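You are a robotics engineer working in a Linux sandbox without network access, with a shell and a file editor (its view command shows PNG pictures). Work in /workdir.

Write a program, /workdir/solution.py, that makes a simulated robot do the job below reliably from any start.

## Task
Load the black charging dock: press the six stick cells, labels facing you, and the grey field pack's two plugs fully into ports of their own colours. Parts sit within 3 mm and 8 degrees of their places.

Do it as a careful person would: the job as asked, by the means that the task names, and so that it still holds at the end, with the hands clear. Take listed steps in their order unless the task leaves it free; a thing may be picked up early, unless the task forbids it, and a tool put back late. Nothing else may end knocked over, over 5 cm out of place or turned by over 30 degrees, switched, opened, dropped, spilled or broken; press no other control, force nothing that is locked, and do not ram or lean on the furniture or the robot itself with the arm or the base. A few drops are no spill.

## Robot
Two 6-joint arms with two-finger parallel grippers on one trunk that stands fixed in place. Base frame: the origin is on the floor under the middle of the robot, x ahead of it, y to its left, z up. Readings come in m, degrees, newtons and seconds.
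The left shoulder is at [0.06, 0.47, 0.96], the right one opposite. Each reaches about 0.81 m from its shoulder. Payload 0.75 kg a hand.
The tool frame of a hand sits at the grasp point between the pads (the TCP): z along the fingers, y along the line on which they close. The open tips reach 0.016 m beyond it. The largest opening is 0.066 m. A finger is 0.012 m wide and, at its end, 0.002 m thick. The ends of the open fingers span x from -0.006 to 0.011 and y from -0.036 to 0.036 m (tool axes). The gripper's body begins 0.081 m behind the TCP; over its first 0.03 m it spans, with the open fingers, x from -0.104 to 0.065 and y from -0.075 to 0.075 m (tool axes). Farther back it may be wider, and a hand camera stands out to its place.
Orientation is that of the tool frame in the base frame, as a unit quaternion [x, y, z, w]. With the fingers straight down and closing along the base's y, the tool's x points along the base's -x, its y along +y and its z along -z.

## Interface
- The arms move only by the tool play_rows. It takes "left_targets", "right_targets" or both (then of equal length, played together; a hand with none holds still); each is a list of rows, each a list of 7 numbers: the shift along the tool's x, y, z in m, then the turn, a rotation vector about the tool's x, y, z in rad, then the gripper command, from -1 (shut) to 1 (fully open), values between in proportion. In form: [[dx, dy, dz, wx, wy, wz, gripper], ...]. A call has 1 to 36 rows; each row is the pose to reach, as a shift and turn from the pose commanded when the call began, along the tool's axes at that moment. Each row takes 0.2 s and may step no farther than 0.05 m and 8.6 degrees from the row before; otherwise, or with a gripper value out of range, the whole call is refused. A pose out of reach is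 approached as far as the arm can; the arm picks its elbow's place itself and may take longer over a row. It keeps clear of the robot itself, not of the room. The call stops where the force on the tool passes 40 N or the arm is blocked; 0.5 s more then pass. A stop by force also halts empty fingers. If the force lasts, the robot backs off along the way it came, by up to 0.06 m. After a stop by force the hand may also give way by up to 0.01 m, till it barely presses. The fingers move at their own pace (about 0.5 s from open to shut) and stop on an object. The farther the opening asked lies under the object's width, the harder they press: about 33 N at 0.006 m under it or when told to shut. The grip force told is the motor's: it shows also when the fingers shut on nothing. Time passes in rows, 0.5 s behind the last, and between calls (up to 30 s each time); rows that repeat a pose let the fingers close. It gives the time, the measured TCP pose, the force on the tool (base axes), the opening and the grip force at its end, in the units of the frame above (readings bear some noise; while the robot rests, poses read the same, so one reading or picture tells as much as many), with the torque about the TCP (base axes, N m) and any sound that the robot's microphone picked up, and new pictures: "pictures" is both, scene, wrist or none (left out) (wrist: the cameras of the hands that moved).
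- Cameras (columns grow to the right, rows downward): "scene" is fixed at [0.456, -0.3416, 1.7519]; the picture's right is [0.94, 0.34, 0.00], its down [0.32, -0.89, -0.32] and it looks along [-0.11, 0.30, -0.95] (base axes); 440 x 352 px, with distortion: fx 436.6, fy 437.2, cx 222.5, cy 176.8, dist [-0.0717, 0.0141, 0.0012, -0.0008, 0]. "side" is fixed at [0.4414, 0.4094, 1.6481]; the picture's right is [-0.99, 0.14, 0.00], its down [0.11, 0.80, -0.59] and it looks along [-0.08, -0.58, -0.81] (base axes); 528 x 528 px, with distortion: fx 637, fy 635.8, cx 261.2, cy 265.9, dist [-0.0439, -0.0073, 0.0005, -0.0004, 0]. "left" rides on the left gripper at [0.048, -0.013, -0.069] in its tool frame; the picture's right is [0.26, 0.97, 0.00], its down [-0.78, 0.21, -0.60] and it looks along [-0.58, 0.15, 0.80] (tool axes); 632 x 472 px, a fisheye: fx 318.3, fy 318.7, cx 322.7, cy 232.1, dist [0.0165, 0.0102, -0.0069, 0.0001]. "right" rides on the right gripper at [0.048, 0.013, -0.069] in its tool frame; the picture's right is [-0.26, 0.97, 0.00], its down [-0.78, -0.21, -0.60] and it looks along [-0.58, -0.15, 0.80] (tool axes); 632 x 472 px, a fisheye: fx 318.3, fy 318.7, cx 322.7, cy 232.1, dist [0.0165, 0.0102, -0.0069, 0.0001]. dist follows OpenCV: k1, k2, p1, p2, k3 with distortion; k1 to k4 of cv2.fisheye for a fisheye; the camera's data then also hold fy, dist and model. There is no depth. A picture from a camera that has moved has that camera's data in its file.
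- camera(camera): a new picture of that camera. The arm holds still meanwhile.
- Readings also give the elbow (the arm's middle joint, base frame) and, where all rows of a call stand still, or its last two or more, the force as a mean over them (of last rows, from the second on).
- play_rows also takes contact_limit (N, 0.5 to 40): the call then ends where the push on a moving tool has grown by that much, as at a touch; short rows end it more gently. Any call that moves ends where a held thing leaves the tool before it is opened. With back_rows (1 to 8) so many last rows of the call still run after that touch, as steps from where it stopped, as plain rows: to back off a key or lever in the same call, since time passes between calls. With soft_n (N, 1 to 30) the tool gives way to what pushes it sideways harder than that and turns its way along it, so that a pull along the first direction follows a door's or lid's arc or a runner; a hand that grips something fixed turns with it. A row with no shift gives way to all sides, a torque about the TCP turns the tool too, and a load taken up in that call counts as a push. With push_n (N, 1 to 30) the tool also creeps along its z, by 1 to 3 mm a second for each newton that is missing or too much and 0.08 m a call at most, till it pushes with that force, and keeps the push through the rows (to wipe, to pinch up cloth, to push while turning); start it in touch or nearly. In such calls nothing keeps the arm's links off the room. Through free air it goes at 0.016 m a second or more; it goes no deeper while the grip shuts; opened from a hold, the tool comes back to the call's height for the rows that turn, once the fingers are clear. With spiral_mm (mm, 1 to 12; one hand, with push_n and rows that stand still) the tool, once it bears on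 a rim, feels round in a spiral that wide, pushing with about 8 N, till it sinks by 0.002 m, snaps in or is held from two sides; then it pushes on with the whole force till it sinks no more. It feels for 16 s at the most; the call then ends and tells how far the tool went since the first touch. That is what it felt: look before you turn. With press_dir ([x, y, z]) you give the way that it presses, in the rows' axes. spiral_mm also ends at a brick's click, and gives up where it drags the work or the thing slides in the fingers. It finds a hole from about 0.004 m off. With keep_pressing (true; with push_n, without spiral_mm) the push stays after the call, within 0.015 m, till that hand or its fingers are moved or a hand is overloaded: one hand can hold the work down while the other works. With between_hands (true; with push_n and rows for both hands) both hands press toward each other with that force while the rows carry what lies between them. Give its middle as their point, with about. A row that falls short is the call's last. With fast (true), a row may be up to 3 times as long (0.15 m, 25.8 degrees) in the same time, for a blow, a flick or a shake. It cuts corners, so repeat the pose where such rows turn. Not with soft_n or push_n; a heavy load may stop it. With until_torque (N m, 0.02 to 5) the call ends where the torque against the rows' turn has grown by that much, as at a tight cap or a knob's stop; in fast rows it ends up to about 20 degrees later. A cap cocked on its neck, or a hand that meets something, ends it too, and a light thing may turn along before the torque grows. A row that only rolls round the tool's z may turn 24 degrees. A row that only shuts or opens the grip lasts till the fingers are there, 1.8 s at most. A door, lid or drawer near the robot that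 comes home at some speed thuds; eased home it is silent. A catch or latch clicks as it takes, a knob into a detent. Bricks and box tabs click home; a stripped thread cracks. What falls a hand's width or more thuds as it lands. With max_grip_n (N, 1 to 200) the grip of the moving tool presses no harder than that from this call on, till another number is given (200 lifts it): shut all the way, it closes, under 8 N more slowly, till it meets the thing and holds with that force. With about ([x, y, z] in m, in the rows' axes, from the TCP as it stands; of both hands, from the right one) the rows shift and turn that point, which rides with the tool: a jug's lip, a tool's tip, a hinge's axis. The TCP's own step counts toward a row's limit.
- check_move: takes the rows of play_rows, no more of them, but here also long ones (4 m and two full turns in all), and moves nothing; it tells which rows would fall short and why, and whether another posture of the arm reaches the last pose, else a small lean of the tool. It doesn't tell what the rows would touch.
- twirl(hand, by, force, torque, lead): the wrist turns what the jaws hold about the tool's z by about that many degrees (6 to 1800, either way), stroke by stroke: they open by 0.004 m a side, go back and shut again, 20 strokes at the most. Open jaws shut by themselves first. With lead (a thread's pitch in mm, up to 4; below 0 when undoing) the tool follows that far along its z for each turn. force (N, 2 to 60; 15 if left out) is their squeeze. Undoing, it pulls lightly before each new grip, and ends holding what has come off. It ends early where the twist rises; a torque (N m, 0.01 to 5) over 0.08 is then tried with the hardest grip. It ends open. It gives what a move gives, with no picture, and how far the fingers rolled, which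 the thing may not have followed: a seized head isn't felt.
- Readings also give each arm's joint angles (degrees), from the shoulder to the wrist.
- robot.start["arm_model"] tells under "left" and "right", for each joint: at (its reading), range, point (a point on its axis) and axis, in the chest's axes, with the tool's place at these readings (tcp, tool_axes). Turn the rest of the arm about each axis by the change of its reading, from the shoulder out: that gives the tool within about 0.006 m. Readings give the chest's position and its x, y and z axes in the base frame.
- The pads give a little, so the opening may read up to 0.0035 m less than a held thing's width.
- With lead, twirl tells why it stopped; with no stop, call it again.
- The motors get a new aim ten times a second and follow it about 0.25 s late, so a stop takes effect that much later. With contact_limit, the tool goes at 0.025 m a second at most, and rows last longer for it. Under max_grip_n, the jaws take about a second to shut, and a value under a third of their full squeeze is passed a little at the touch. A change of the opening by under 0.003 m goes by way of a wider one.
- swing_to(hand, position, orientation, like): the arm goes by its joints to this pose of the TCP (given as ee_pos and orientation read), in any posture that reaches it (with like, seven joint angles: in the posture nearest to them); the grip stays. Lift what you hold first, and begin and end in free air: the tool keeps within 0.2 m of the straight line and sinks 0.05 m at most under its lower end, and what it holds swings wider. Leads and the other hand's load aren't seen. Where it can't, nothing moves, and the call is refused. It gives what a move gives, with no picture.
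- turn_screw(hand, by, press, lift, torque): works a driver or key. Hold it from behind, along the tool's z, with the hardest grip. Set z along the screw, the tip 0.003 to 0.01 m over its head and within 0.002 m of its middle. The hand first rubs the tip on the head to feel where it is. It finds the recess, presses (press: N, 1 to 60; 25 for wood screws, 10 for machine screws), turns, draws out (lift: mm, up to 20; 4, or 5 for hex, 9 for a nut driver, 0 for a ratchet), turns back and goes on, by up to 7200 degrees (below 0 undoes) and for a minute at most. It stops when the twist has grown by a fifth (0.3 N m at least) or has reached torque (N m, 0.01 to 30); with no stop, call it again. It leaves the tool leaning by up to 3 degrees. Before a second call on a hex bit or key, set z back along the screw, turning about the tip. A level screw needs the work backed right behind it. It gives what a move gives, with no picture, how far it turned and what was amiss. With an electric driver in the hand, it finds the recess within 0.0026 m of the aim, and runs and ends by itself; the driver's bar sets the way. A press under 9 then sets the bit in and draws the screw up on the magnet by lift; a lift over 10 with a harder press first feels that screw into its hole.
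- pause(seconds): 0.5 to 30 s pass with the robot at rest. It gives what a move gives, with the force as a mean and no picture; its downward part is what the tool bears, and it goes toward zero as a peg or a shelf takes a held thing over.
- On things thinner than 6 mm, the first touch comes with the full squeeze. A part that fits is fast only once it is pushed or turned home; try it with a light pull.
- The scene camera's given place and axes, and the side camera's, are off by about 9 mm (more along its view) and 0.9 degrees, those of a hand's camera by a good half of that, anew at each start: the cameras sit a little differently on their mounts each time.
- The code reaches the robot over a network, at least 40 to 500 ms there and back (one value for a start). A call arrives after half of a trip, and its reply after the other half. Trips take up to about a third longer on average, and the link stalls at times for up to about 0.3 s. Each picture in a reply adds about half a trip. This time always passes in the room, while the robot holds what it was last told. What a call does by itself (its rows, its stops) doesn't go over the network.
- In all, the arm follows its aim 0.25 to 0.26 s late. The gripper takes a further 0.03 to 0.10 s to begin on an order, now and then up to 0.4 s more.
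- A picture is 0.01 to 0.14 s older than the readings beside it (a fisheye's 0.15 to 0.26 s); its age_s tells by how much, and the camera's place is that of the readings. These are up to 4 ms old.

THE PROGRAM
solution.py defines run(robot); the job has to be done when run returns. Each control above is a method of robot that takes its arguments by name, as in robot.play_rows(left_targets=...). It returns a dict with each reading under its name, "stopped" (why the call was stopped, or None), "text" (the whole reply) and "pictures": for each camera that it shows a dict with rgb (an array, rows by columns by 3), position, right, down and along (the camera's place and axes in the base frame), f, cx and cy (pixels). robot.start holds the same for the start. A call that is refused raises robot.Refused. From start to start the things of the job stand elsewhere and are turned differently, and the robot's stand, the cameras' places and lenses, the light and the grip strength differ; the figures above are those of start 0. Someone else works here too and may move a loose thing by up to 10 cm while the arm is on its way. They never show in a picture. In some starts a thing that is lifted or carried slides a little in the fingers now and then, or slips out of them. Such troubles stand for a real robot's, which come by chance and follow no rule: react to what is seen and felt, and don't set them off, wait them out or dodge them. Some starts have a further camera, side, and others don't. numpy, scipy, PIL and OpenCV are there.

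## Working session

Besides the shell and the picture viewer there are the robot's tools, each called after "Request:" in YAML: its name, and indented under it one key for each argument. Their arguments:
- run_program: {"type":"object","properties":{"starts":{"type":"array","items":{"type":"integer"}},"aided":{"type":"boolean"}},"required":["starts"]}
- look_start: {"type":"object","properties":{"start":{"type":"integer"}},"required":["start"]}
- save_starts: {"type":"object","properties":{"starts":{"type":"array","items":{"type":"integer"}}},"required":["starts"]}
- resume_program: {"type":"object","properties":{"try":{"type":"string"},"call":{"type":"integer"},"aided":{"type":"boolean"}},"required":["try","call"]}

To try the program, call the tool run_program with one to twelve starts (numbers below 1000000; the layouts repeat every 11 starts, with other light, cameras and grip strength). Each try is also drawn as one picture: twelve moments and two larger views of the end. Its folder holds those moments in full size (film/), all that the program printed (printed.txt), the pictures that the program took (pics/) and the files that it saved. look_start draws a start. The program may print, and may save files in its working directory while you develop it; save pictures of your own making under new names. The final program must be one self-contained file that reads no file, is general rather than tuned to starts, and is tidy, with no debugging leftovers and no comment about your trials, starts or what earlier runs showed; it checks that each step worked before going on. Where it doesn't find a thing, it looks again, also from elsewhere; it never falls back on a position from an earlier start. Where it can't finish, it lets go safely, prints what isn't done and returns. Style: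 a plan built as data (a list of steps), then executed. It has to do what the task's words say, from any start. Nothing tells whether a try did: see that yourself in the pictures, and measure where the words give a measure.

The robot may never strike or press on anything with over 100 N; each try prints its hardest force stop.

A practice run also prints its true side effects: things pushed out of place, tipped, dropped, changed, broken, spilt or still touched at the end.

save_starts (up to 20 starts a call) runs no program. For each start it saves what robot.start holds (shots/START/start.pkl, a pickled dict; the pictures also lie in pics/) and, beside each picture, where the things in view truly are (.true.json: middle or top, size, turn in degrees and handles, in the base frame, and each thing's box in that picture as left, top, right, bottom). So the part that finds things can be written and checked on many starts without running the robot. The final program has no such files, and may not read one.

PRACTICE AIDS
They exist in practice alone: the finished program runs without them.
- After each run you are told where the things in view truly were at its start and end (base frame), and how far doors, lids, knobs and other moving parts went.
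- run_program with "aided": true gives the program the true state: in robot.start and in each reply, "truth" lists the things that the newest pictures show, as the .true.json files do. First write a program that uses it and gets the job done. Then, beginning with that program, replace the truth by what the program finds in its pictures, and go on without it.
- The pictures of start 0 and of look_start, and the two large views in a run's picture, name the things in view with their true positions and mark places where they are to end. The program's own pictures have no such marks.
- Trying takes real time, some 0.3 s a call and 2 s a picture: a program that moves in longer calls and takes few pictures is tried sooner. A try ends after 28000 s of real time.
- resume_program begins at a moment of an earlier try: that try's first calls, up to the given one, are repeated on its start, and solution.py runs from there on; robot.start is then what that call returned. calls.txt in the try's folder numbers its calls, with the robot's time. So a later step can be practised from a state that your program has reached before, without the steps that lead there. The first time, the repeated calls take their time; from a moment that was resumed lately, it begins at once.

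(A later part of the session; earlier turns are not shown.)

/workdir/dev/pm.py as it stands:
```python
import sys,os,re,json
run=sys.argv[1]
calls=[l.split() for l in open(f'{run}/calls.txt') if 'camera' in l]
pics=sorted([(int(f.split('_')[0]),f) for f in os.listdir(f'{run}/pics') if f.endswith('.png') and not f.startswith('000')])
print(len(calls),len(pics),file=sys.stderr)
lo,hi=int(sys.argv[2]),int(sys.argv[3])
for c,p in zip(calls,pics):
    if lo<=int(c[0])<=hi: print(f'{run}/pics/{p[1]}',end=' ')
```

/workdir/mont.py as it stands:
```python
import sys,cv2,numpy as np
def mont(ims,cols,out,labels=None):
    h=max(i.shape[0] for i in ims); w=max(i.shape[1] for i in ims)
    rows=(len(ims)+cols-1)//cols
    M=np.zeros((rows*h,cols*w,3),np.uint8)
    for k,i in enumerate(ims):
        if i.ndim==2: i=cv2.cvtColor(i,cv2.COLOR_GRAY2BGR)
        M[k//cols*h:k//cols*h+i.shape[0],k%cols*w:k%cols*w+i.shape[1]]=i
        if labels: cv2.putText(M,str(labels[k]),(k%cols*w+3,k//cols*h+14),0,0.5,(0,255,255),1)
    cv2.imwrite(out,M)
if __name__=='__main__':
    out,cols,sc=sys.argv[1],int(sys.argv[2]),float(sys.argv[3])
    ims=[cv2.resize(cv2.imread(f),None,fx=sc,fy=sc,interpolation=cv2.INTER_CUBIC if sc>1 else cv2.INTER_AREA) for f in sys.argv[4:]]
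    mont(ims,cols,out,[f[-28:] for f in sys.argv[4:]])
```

```bash
cd /workdir; for s in 110 108; do sed -n '440,900p' runs/025_start$s/calls.txt | awk 'NR>1{printf "%s:%.0f%s ",$1,$2-p,($4=="camera"?"C":($4=="swing_to"?"S":""))} {p=$2}' | tail -c 1500; echo; done; python3 mont.py v/a.png 4 0.62 $(python3 dev/pm.py runs/025_start110 490 580 | tr ' ' '\n' | tail -20); cat src/s6_loose.py
```

```text
441:1 442:1 443:1 444:1 445:1 446:1 447:1 448:1 449:1 450:1 451:1 452:1 453:1 454:1 455:1 456:1 457:1 458:1 459:1 460:1 461:1 462:1 463:1 464:1 465:1 466:1 467:1 468:1 469:1 470:1 471:1 472:2 473:4 474:0C 475:8 476:4 477:8 478:3 479:0C 480:5 481:0C 482:8 483:1 484:0C 485:6 486:0C 487:9 488:1 489:0C 490:7 491:0C 492:14 493:0C 494:8 495:2 496:0C 497:1 498:7 499:8 500:3 501:0C 502:8 503:4 504:7 505:0C 506:14 507:2 508:0C 509:7 510:0C 511:8 512:1 513:8 514:2 515:0C 516:8 517:3 518:8 519:5 520:0C 521:35 522:0C 523:5 524:0C 525:8 526:0C 527:7 528:0C 529:8 530:1 531:8 532:2 533:0C 534:8 535:3 536:8 537:5 538:0C 539:34 540:0C 541:5 542:0C 543:8 544:0C 545:7 546:0C 547:8 548:1 549:8 550:2 551:0C 552:8 553:3 554:8 555:5 556:0C 557:29 558:0C 559:4 560:0C 561:8 562:6 563:8 564:1 565:0C 566:4 567:0C 568:7 569:0C 570:6 571:0C 572:9 573:1 
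1:2 622:1 623:1 624:8 625:3 626:0C 627:7 628:0C 629:9 630:3 631:0C 632:8 633:3 634:0C 635:8 636:2 637:0C 638:6 639:0C 640:22 641:2 642:2 643:0C 644:3 645:0C 646:2 647:1 648:1 649:1 650:2 651:2 652:2 653:0C 654:13 655:8 656:4 657:0C 658:3 659:0C 660:2 661:1 662:1 663:1 664:2 665:1 666:1 667:2 668:3 669:3 670:2 671:8 672:4 673:0C 674:7 675:0C 676:9 677:1 678:0C 679:9 680:4 681:0C 682:8 683:2 684:0C 685:6 686:0C 687:18 688:2 689:0C 690:8 691:0C 692:35 693:2 694:2 695:0C 696:3 697:1 698:1 699:1 700:2 701:2 702:2 703:8 704:2 705:2 706:2 707:2 708:1 709:1 710:7 711:0C 712:7 713:0C 714:9 715:3 716:0C 717:9 718:3 719:0C 720:9 721:2 722:0C 723:6 724:0C 725:21 726:2 727:0C 728:2 729:0C 730:2 731:1 732:1 733:1 734:2 735:2 736:2 737:0C 738:18 739:7 740:0C 741:3 742:0C 743:2 744:1 745:1 746:1 747:2 748:1 749:1 750:1 751:1 752:1 753:1 754:1 755:2 756:4 757:0C 758:2 759:8 760:2 761:0C 762:4 763:0C 764:9 765:1 766:0C 767:6 768:0C 769:2 770:8 771:3 772:8 773:0C 774:6 775:0C 776:19 777:6 778:8 779:3 780:0C 781:7 782:0C 783:18 784:0C 785:8 786:4 787:8 788:2 789:0C 790:30 791:3 792:8 793:2 794:0C 795:7 796:0C 797:36 798:0C 799:7 800:0C 801:8 802:1 803:0C 804:5 805:0C 806:19 807:0C 808:8 809:0C 810:24 811:0C 812:8 813:5 814:8 815:2 816:0C 817:31 818:3 819:8 820:2 821:0C 822:7 823:0C 824:34 825:0C 826:7 827:0C 828:8 829:0C 830:5 831:0C 832:19 833:0C 834:8 835:0C 836:25 837:0C 838:7 839:0C 840:32 841:0C 842:6 843:0C 844:9 845:5 846:8 847:1 848:0C 849:4 850:0C 851:6 852:0C 853:6 854:0C 855:10 856:1 


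# ---------------------------------------------------------------- finding loose things

SEARCH_SIGHTS = [(0, 20, 280), (-70, 40, 250), (60, 40, 250), (-20, 50, 280)]     # heading, lean, distance
LEADS = {'yellow': (1.7, -LIGHT, 'dark'), 'white': (0.95, HUE['red'], 'rosy')}     # radius, tone, tint
LEAD_STEP = 1.75
TETHER = 340            # no plug can be farther from the middle of its pack
FIRST_SOUGHT = (-130, 220, 0)
SEARCH_OFFSETS = [(0, 0, 10), (-80, -20, 10), (80, 20, 10), (0, 130, 10), (0, -130, 10)]


def find_pack(bench, views):
    """Fit the field pack where it last lay, or else seek it by its dark label with yellow print."""
    known = [] if bench.pack is None else [np.r_[bench.pack[:3, 3], np.radians(heading_of(bench.pack))]]
    sought = (find(view, pack_probes(), (-20, 300, 0), (150, 150), [0], 3.0, range(0, 180, 4))[1] for view in views)
    targets = [Target(view, pack_edges(), lambda x, view=view: inverse(view.pose) @ level(*x)) for view in views]
    for place in itertools.chain(known, sought):
        result = track(targets, place, np.diag([4, 4, 0.7, 0.06]))
        print('    pack', place, result.state, agreement(result))  # DEV
        if agreement(result) > 0.55:
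            bench.pack = level(*result.state)
            return


def lead_ends(hull):
    """The ends of a thin cloud of points, and the ways along it from there."""
    ways = np.array([hull[near].mean(0) for near in cKDTree(hull).query_ball_point(hull, 9)]) - hull
    ends = best_apart(np.linalg.norm(ways, axis=1), hull, 6, 12)
    return np.array([hull[ends], ways[ends]])


class Hunt:
    """The search for a loose part in a few views, first by its tints and then by its edges."""

    def __init__(self, bench, part, views):
        self.bench, self.part, self.views, self.boxes = bench, part, views, bench.boxes(but=part)
        self.pivot = part.probes[0][2][0]
        known = [SOCKET.grown(1.5), block((-9, -10, DECK), (9, 190, DECK + 0.1))]
        known += [other.box.grown(1).moved(other.pose) for other in bench.standing() if other is not part]
        known += [] if bench.pack is None else [block((-17, -40, 26), (17, 40, 28)).moved(bench.pack)]
        self.layers = [(view.without(known), tints(view.image)) for view in views]
        for view, maps in self.layers:
            maps['white'] *= 1 - np.float32(0.7) * view.without(self.boxes).mask

    def unblocked(self, points):
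        return [np.min([box.entry(view.pose[:3, 3], points) for box in self.boxes], 0) > 1 for view in self.views]

    def possible(self, points, margin):
        """Which points are in the work area and, for a plug, near enough to the pack for its lead."""
        inside = np.min([zone.distance(points) for zone in self.bench.UNSEEN], 0) > margin
        if self.part in self.bench.cells or self.bench.pack is None:
            return inside
        return inside & (np.linalg.norm(points - self.bench.pack[:3, 3], axis=1) < TETHER)

    def share(self, points, tint, weights):
        """A tint at points, as a mean over the views that show them."""
        total = count = 0
        for (view, maps), weight in zip(self.layers, weights):
            pixels = view.project(points)
            shown = view.shows(pixels) * weight
            total, count = total + shown * sample(maps[tint], pixels), count + shown
        return total / np.maximum(count, 2.3)

    def rate(self, noses, axes):
        """How well the tints fit the part with its nose and axis so, up to 1; it must rest on something."""
        length, probes = self.part.box.high[2], self.part.probes
        weights = self.unblocked(noses + axes * length * 0.7)
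        score = sum(weight * self.share(noses + z * axes, tint, weights) for tint, weight, zs in probes for z in zs)
        air = np.array([[end[:, 2], np.min([box.distance(end) for box in self.boxes], 0)]
                        for end in (noses + axes * z for z in (3, length / 2, length - 3))])
        return (score / sum(weight * len(zs) for _, weight, zs in probes if weight > 0)
                - (air[1:, 1].min(0) < 1) - np.clip((air.min((0, 1)) - 9) / 25, 0, 0.3))

    def guesses(self, middle, reach):
        """The likeliest poses in a region, all but their roll."""
        tint, chance = self.part.probes[0][0], np.random.default_rng(0)
        seeds = grid(*[span(c - reach, c + reach, 1.7) for c in middle[:2]], span(-20, 52, 1.7))
        seeds = np.vstack([some[self.share(some, tint, [1] * len(self.views)) > 0.3]
                           for some in np.array_split(seeds, 20)])
        seeds = seeds[self.possible(seeds, 55)]
        shares = self.share(seeds, tint, self.unblocked(seeds))
        top = np.clip(np.sort(shares)[-10:].min(initial=1), 0.5, 0.9)
        hulls = [seeds[shares > least * top] for least in (0.85, 0.69) if (shares > least * top).sum() > 3]
        if not hulls:
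            return []
        seeds, axes, play = hulls[-1], 0 * hulls[-1] + 0.5 * Z, 1.2
        if self.pivot > self.part.box.high[2]:
            (seeds, axes), play = np.concatenate([lead_ends(hull) for hull in hulls], 1), 0.2
        picks = chance.integers(len(seeds), size=min(40000, 200 * len(seeds)))
        seeds, axes = seeds[picks], unit(axes[picks] + chance.normal(size=(len(picks), 3)))
        for scatter, count in ((1, 24), (0.5, 16), (0, 5)):
            scores = self.rate(seeds - self.pivot * axes, axes)
            kept = best_apart(scores, np.c_[seeds, 8 * axes], 5, count)
            seeds, axes = (np.repeat(rows[kept], 300 if scatter else 1, 0) for rows in (seeds, axes))
            seeds = seeds + chance.normal(0, play * scatter, seeds.shape)
            axes = unit(axes + chance.normal(0, 0.12 * scatter, axes.shape))
        print('    axes', scores[kept], seeds[0], axes[0])  # DEV
        return [frame(Rotation.align_vectors([axis], [Z])[0].as_matrix(), seed - self.pivot * axis)
                for score, seed, axis in zip(scores[kept], seeds, axes) if score > max(0.2, scores.max() - 0.25)]

    def fits(self, guess, rolls, spread, count):
        """The part fitted from several rolls: quality and pose, the best first."""
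        found = []
        for roll in rolls:
            pose, share = self.bench.refit(self.part, self.views, guess @ spin(Z, roll), spread, count, self.pivot)
            found.append(((2 * share + self.rate(pose[None, :3, 3], pose[None, :3, 2])[0]) / 3, pose))
        return sorted(found, key=lambda fitted: -fitted[0])

    def best(self, middle, reach, hints=()):
        """The best fit's quality, by how much it beats the part rolled half round, and its pose."""
        if not self.views:
            return 0, 0, None
        found = [self.fits(guess, range(0, 180, 45), (0.17, 0.17, 0.2, 1.0, 1.0, 1.3), 2)[0]
                 for guess in self.guesses(middle, reach)]
        found += [self.fits(hint, (0,), (0.17, 0.17, 0.2, 2.5, 2.5, 1.3), 3)[0] for hint in hints]
        found = [(quality, pose) for quality, pose in found if self.possible(pose[None, :3, 3], 42)[0]]
        print('    fit', [round(float(f[0]), 2) for f in found])  # DEV
        if not found:
            return 0, 0, None
        quality, pose = max(found, key=lambda fitted: fitted[0])
        if self.part.kind == 'white':       # it looks much the same end for end
            other_end = pose @ shift(0, 0, BALANCE_PLUG.high[2] + BALANCE_NOSE) @ spin(Y, 180)
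            _, pose = max((quality, pose), *self.fits(other_end, (0,), (0.17, 0.17, 0.2, 1.5, 1.5, 1.3), 3),
                          key=lambda fitted: fitted[0])
        (quality, pose), (rival, _) = self.fits(pose, (0, 180), (0.06, 0.06, 0.1, 0.7, 0.7, 0.7), 2)
        return quality, quality - rival, pose


def trace_lead(bench, plug, views):
    """Points along a plug's lead from its top, found by keeping the curves that look most like a cord in the views."""
    radius, tone, tint = LEADS[plug.kind]
    maps = [tints(view.image)[tint] for view in views]
    boxes, chance = bench.boxes(but=plug), np.random.default_rng(0)
    curves, ways, scores = carry(plug.pose, [[(0, 0, plug.box.high[2] + 1)]]), plug.pose[None, :3, 2], np.zeros(1)
    best = 0, curves[0]
    for _ in range(55):
        picks = chance.integers(len(curves), size=3000)
        turned = unit(ways[picks] + chance.normal(0, 0.2, (len(picks), 3)))
        points = curves[picks, -1] + 2 * LEAD_STEP * turned
        total = count = 0
        for view, shade in zip(views, maps):
            pixels, eye = view.project(points), view.pose[:3, 3]
            across = view.project(points + radius * unit(np.cross(turned, points - eye))) - pixels
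            colours = sample(view.image, pixels + np.multiply.outer((0, -1, 1), across + 2.7 * unit(across)))
            ridges = (colours[0] - colours[1:]) @ tone / (colours[1:, :, 3].max(0) + 25)
            clear = view.shows(pixels) & (np.min([box.entry(eye, points) for box in boxes[:4]], 0) > 1)
            likeness = np.clip(ridges, 0, 0.3).mean(0) + 0.2 * sample(shade, pixels) - 0.25
            total, count = total + clear * likeness, count + clear
        bends, astray = ((turned - ways[picks]) ** 2).sum(1), np.abs(points[:, 2] - 36) > 58
        gains = 3 * total / (count + 3) - 0.08 - 0.5 * bends - astray
        kept = best_apart(scores[picks] + gains, np.c_[points, 3 * turned], 0.9, 70)
        curves = np.concatenate([curves[picks[kept]], points[kept, None]], 1)
        ways, scores = turned[kept], (scores[picks] + gains)[kept]
        best = max(best, (scores[0], curves[0]), key=lambda found: found[0])
    twice = np.repeat(best[1], 2, 0)
    return (twice[1:] + twice[:-1]) / 2


def glances(bench, target, sights):
    views = [glance(bench, target, *sight) for sight in sights]
    return [view for view in views if view]


def study(bench, part, pose):
    """Look closely at a part from its corners and from above; True once its pose is clear."""
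    half, views, hints = part.box.high[2] / 2, [], [pose]
    corners = heading_of(pose) * (lean_of(pose) < 60) + np.arange(45, 400, 90)
    headings = sorted((corners + 180) % 360 - 180, key=lambda h: abs(h + 25))
    part.site, part.pose = None, pose
    for reach, sights in ((25, [(h, 45, 160) for h in sorted(headings[:3])] + [(0, 12, 190)]),
                          (40, [(headings[0] + h, 40, 165) for h in (-35, 35)]),
                          (40, [(headings[1] + h, 58, 175) for h in (-30, 25)])):
        middle = np.minimum(carry(pose, (0, 0, half)), (np.inf, np.inf, 55))
        views += glances(bench, middle, sights)
        if part in bench.plugs:
            find_pack(bench, views)
        quality, margin, pose = Hunt(bench, part, views).best(middle, reach + half, hints)
        print('    study', part.name, round(quality, 2), round(margin, 2), None if pose is None else (pose[:3, 3], round(lean_of(pose)), round(heading_of(pose))))  # DEV
        if quality < 0.3 or quality > 0.62 and (margin > 0.05 or part.kind == 'white'):
            break
        hints = [hints[0], pose]
    if quality < 0.52:
        part.lose(part.pose)
        return False
    part.pose = pose
    for site, turn in bench.free_spots(part):
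        off = untwist(inverse(bench.seat(site, turn)) @ pose)
        upright = np.linalg.norm(off[:3]) < (0.4 if site.on == 'rack' else 0.2)
        if upright and np.linalg.norm(off[3:5]) < 2.5 and off[5] < sitting_height(site):
            part.site, part.turn = site, turn
    bench.views += views
    return True


def sitting_height(site):
    """How far over its seat a part may be and still count as sitting in a site."""
    return site.catch - 2.5 if site.on == 'rack' else 2.4


def seek(bench, part):
    """Find a loose part, first about where it was last seen and then farther off."""
    last_seen = part.last_seen
    if last_seen is not None and study(bench, part, last_seen):
        return
    for middle in (FIRST_SOUGHT if last_seen is None else last_seen[:3, 3] * (1, 1, 0)) + np.array(SEARCH_OFFSETS):
        views = glances(bench, middle, SEARCH_SIGHTS)
        if part in bench.plugs:
            find_pack(bench, views)
        quality, _, pose = Hunt(bench, part, views).best(middle, 170)
        print('    seek', part.name, round(quality, 2), None if pose is None else pose[:3, 3])  # DEV
        if quality > 0.42 and study(bench, part, pose):
            return
    part.last_seen = last_seen
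    print(f'The {part.name} was not found.')


def find_plugs(bench):
    """Take a fresh look at the plugs that are not docked, and trace both leads."""
    bench.views = []
    for plug in bench.plugs:
        if plug.docked():
            bench.views += glances(bench, plug.pose[:3, 3] + (-20, 20, 40), [(-60, 35, 190), (0, 45, 190)])
        else:
            plug.lose(plug.last_seen if plug.pose is None else plug.pose)
            seek(bench, plug)
    for plug in bench.plugs:
        if plug.pose is not None and lean_of(plug.pose) < 20 and plug.pose[2, 3] < 5:      # here its lead lets it stand
            turns = tuple(heading_of(plug.pose) + np.array((0, -30, 30, -60, 60)))
            bench.homes.setdefault(plug.kind, Site('the table', 'table', (*plug.pose[:2, 3], 2), (plug.kind,), turns))
        plug.lead = trace_lead(bench, plug, bench.views) if plug.pose is not None and bench.views else np.zeros((0, 3))
    DEV.setdefault('leads', []).append(([v.call for v in bench.views], [p.pose for p in bench.plugs], [p.lead for p in bench.plugs]))  # DEV118 118
```

View /workdir/v/a.png

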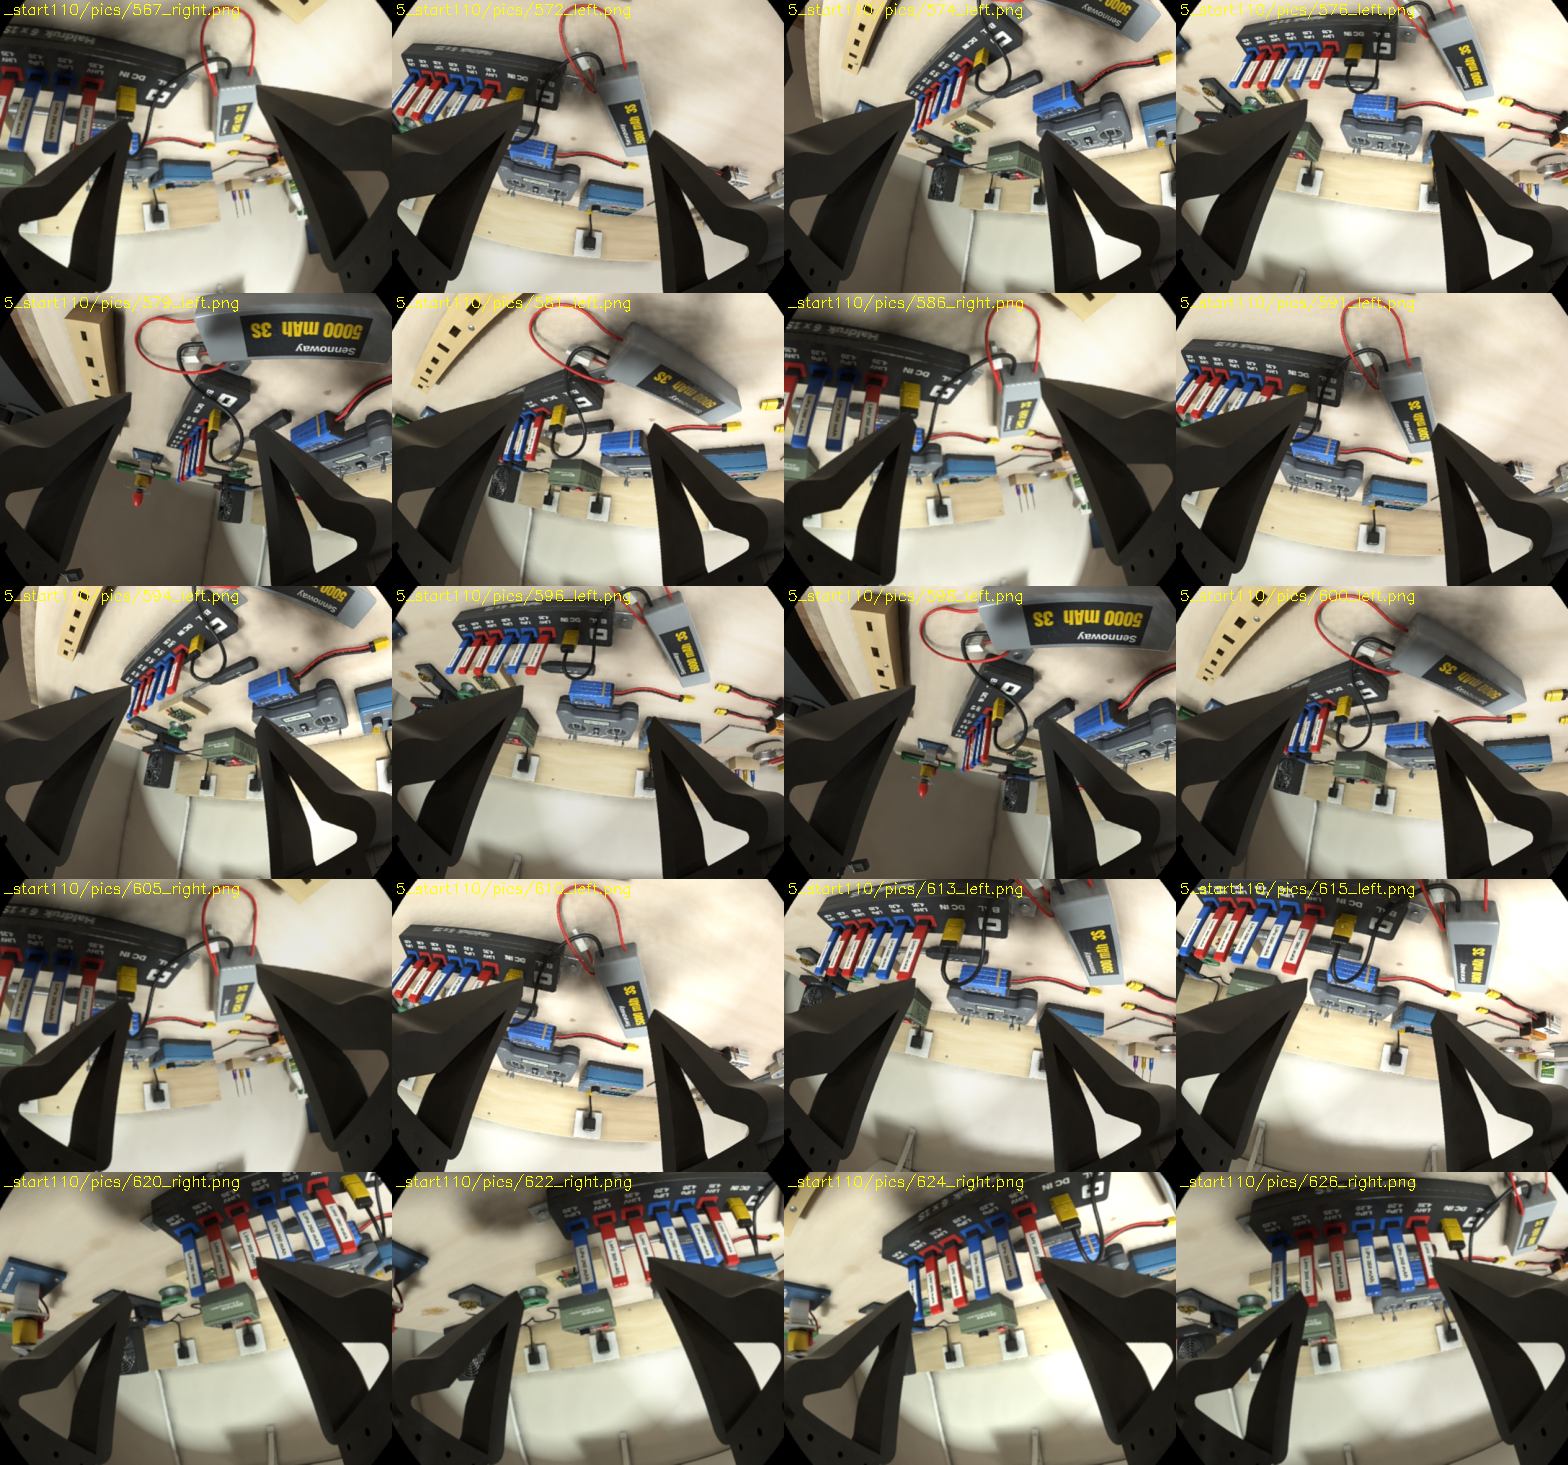

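```bash
cd /workdir; for s in 111 108 107; do sed -n '100,260p' runs/025_start$s/calls.txt | awk 'NR>1{printf "%s:%.1f%s ",$1,$2-p,($4=="camera"?"C":($4=="swing_to"?"S":""))} {p=$2}' | grep -oE "([0-9]+:[0-9.]+C? ){18}[0-9]+:[0-9.]+S" ; done; python3 mont.py v/a.png 4 0.62 $(python3 dev/pm.py runs/025_start108 735 800 | tr ' ' '\n' | head -12) $(python3 dev/pm.py runs/025_start108 815 845 | tr ' ' '\n' | head -4) $(python3 dev/pm.py runs/025_start109 1200 1275 | tr ' ' '\n' | awk 'NR%2==0' | head -8); sed -n 1,163p src/s4_bench.py; sed -n 1,75p src/s5_survey.py
```

```text
168:0.2C 169:8.9 170:4.4 171:0.2C 172:2.3 173:1.2 174:0.9 175:0.8 176:1.1 177:1.9 178:0.8 179:0.9 180:1.1 181:2.1 182:1.7 183:2.1 184:1.8 185:1.8 186:0.9S


# ---------------------------------------------------------------- what is known of the bench

OVER_LEADS = 105        # a tool this high passes over the plugs' leads


class Part:
    """A cell or a plug.  Held, grasp is its pose in the hand camera's frame; else pose is its place."""

    def __init__(self, kind, pose=None, site=None, turn=0):
        self.kind, self.pose, self.site, self.turn, self.grasp = kind, pose, site, turn, None
        self.name = kind + (' cell' if kind in HUE else ' plug')
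        self.last_seen, self.failures, self.lead, self.drawn = None, [], np.zeros((0, 3)), 0
        self.back_off = 30 if kind in HUE else 70       # a hand comes and goes along its fingers from so far
        self.edges, self.box, self.pinches, self.probes = SHAPES[kind]

    def lose(self, near):
        self.pose, self.site, self.grasp, self.last_seen = None, None, None, near

    def racked(self):
        return self.site is not None and self.site.on == 'rack'

    def docked(self):
        return self.site is not None and self.site.on == 'dock'


class Bench:
    """The two hands, the dock, the rack and the loose parts."""

    DOCK_EDGES, RACK_EDGES = dock_edges(), rack_edges()
    # Beside and behind the work area other things stand, so the hands keep high there.
    UNSEEN = [block((-170, -700, 0), (600, -135, 155)), block((110, -700, 0), (600, 900, 155))]

    def __init__(self, robot):
        self.robot, self.calibration = robot, Calibration()
        self.hands = [Hand(robot, name, self.calibration) for name in ('right', 'left')]
        self.cells, self.plugs, self.sites, self.views = [], [Part('yellow'), Part('white')], list(PLUG_SITES), []
        self.rack_found, self.pack, self.busy, self.homes = False, None, None, {}

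    def rack(self):
        return level(*self.calibration.state[Calibration.RACK])

    def seat(self, site, turn):
        lie = np.eye(4) if site.heading is None else spin(Z, site.heading) @ spin(Y, -90)
        return (self.rack() if site.on == 'rack' else np.eye(4)) @ shift(*site.place) @ lie @ spin(Z, turn)

    def standing(self):
        return [part for part in self.cells + self.plugs if part.pose is not None and part.grasp is None]

    def free_spots(self, part):
        """The sites and turns at which a part could be put, ports first."""
        taken = {other.site for other in self.standing() if other is not part}
        return [(site, turn) for site in sorted(self.sites, key=lambda site: site.on)
                if part.kind in site.takes and site not in taken for turn in site.turns]

    def boxes(self, but=None):
        fixed = [DOCK, SOCKET] + [RACK.moved(self.rack())] * self.rack_found
        fixed += [] if self.pack is None else [PACK.moved(self.pack)]
        return fixed + [part.box.moved(part.pose) for part in self.standing() if part is not but]

    def ground(self):
        """The table and the keep-out zones; the table steps down before a part that lies below its top."""
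        lows = [carry(part.pose, part.box.skin(30)) for part in self.cells + self.plugs if part.pose is not None]
        lows = [points for points in lows if points[:, 2].min() < -6]
        step = max((points[:, 0].mean() + 28 for points in lows), default=-900)
        depth = min((points[:, 2].min() for points in lows), default=0)
        return self.UNSEEN + [block((step, -900, -200), (900, 900, 0)), block((-900, -900, -200), (900, 900, depth))]

    def unhidden(self, view, edges, pose, boxes):
        points = carry(pose, edges[:, POINT])
        hidden = np.zeros(len(edges), bool)
        for box in boxes:
            hidden |= box.entry(view.pose[:3, 3], points) < 1
        return edges[~hidden]

    def lock(self, hand, view):
        """Fit a hand's picture to the dock and the rack, and learn from it; False if it fails."""
        self.calibration.loosen(hand.name, np.abs(view.q - hand.looked).max())
        hand.looked = view.q
        guess = view.pose = hand.tool(view.q) @ hand.mount()

        def measure(state):
            return np.r_[untwist(inverse(guess) @ hand.tool(view.q, state) @ hand.mount(state)),
                         state[Calibration.RACK]]

        parts = [part.box.grown(1).moved(part.pose) for part in self.standing()]
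        targets = [Target(view, self.unhidden(view, self.DOCK_EDGES, np.eye(4), parts + [SOCKET.grown(-1.5)]),
                          lambda x: inverse(guess @ twist(x[:6])))]
        if self.rack_found:
            targets.append(Target(view, self.unhidden(view, self.RACK_EDGES, self.rack(), parts + [DOCK]),
                                  lambda x: inverse(guess @ twist(x[:6])) @ level(*x[6:])))
            for cell in self.cells:
                if cell.racked():
                    seat = inverse(self.rack()) @ cell.pose
                    others = [box.grown(0.5) for box in self.boxes(but=cell)]
                    targets.append(Target(view, self.unhidden(view, cell.edges, cell.pose, others)[::2],
                                          lambda x, seat=seat: inverse(guess @ twist(x[:6])) @ level(*x[6:]) @ seat))
        mean, spread = self.calibration.expect(measure)
        result = track(targets, mean, spread)
        if np.linalg.norm(spread[3:6]) > 9 or agreement(result) < 0.6:
            _, place = find(view, dock_probes(), (0, 0, 0), (70, 70), (-24, -12, 0, 12, 24))
            fitted = guess @ twist(result.state[:6])
            rivals = [inverse(level(*place)) @ guess] + [shift(0, k * PORT_PITCH, 0) @ fitted for k in (-1, 1)]
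            result = max([result] + [track(targets, mean, spread, np.r_[untwist(inverse(guess) @ pose), mean[6:]],
                                           3, 0.3 * spread) for pose in rivals], key=agreement)
        view.result, view.targets = result, targets  # DEV
        if agreement(result) < 0.55:
            return False
        before = self.rack()
        self.calibration.absorb(measure, result)
        for part in self.standing():
            if part.racked():
                part.pose = self.rack() @ inverse(before) @ part.pose
        view.pose = guess @ twist(result.state[:6])
        return True

    def fit_fingers(self, hand, views):
        """Find how the camera sits on its hand from the open fingers' outline."""
        view = copy.copy(views[0])
        view.image, view.mask = np.max([v.image for v in views], 0), view.rim

        def measure(state):
            return state[Calibration.MOUNT[hand.name]]

        target = Target(view, finger_edges(hand.width), lambda x: inverse(hand.built_camera @ twist(x)))
        result = track([target], *self.calibration.expect(measure), count=4)
        print('fingers', result.hits, result.sought)  # DEV
        if result.hits[0] < 0.45 * result.sought[0]:
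            return False
        self.calibration.absorb(measure, result)
        return True

    def viewpoint(self, hand, target, heading, lean, distance):
        """A reachable tool pose that sees a point as nearly as asked, and how far off that is."""
        options = grid([0, -15, 15, -30, 30, -50, 50, -75, 75, -105, 105], [0, 10, -10, 20, -20, 30],
                       [1, 1.1, 1.25, 1.5, 1.9, 2.4, 3])
        costs = np.abs(options[:, 0]) / 30 + np.abs(options[:, 1]) / 15 + 3 * np.log(options[:, 2])
        for cost, turn, more, farther in sorted(zip(costs, *options.T)):
            sight = tilted(heading + turn, lean + more)
            pose = sight @ spin(Y, 12)
            pose[:3, 3] = target - distance * farther * sight[:3, 2] - pose[:3, :3] @ hand.mount()[:3, 3]
            high = lean + more < 72 and pose[2, 3] > OVER_LEADS - 8
            if high and hand.slack(pose) > 8 and self.clearance(hand, pose) > 25:
                return cost, pose
        return np.inf, None

    def clearance(self, hand, pose, opening=None, load=None, but=None):
        """The least distance from a hand at a tool pose, and from its load, to anything else."""
        points = hand_points(round(max(hand.width, hand.opening) if opening is None else opening))
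        if hand.part and opening is None:
            load, but = hand.part.box.moved(hand.mount() @ hand.part.grasp), hand.part
        points = carry(pose, points if load is None else np.vstack([points, load.skin(4)]))
        return gaps(points, self.boxes(but) + self.ground()).min()

    def dip(self, pose, opening):
        """How far the fingertips would reach into the table at a tool pose."""
        return max(0, -gaps(carry(pose, hand_points(round(opening))), self.ground()[-2:]).min())

    def other_lead(self, part):
        """The points of the leads that are not this part's own."""
        return np.vstack([plug.lead for plug in self.plugs if plug is not part])



# ---------------------------------------------------------------- survey

BENCH_REGION = (500, -50, 870), (250, 400)      # middle and half size of where the dock is sought
# A sight is a point to look at, the heading and lean of the look, and its distance.
SURVEYS = [[((-50, 90, 0), 0, 15, 290), ((-90, 170, 20), -10, 40, 240),
            ((-100, 60, 20), 35, 45, 220), ((-100, 110, 20), -35, 45, 220)],
           [((-80, 20, 0), 15, 10, 330), ((-80, 180, 0), -15, 10, 330),
            ((-40, 90, 20), 0, 50, 230), ((-130, 90, 20), 10, 30, 260)]]


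def find_dock(bench):
    """Seek the dock with the room's cameras, then with the hands' cameras."""
    def views():
        for camera in bench.robot.start['pictures']:
            if camera not in ('left', 'right'):
                yield View(bench.robot.camera(camera=camera)['pictures'][camera])
        for hand, y in itertools.product(bench.hands, (200, 50)):
            side = np.sign(hand.linkage.shoulder[1])
            hand.go([hand.linkage.joints(shift(400, side * y, 1150) @ tilted(0, 10))])
            yield View(bench.robot.camera(camera=hand.name)['pictures'][hand.name])
            bench.park(hand)

    bench.calibration.state[Calibration.BENCH] = *BENCH_REGION[0], 0
    for hand in bench.hands:
        hand.go([hand.raised(hand.q, 260)])
        bench.park(hand)
    for view in views():
        score, place = find(view, dock_probes(), *BENCH_REGION, [0])
        if score > 0.6:
            bench.calibration.state[Calibration.BENCH] = place
            return
    raise Setback('the dock was not found')


def find_rack(bench, views):
    """Seek the rack in each view, and keep the place that fits all of them best."""
    fits = []
    for sighting in views:
        score, place = find(sighting.without([DOCK]), rack_probes(), (-100, 0, 0), (180, 250), [0], 2.0)
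        if score > 0.6:
            targets = [Target(view, bench.unhidden(view, bench.RACK_EDGES, level(*place), [DOCK]),
                              lambda x, view=view: inverse(view.pose) @ level(*x)) for view in views]
            fits.append(track(targets, place, np.diag([4, 4, 0.3, 0.03])))
            print('    rack', round(score, 2), place, fits[-1].state, agreement(fits[-1]))  # DEV
    if fits and max(map(agreement, fits)) > 0.45:
        bench.calibration.state[Calibration.RACK], bench.rack_found = max(fits, key=agreement).state, True


def survey(bench, hand, sights):
    """Look at the bench from several sides to calibrate a hand; True if its fingers, the dock and the rack show."""
    views = []
    for target, heading, lean, distance in sights:
        _, pose = bench.viewpoint(hand, np.array(target), heading, lean, distance)
        if pose is not None:
            bench.travel(hand, pose)
            views.append(hand.picture())
    fingers_found, locked = bool(views) and bench.fit_fingers(hand, views), []
    for view in views:
        hand.cover_fingers(view)
        if bench.lock(hand, view):
            locked.append(view)
    if locked and not bench.rack_found:
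        find_rack(bench, locked)
        for view in locked:
            bench.lock(hand, view)
    bench.views += locked
    return fingers_found and bool(locked) and bench.rack_found


def chroma(colours, colour):
    return colours @ HUE[colour] / (colours[..., 3] + 12)

193 193
193 193
291 291
```

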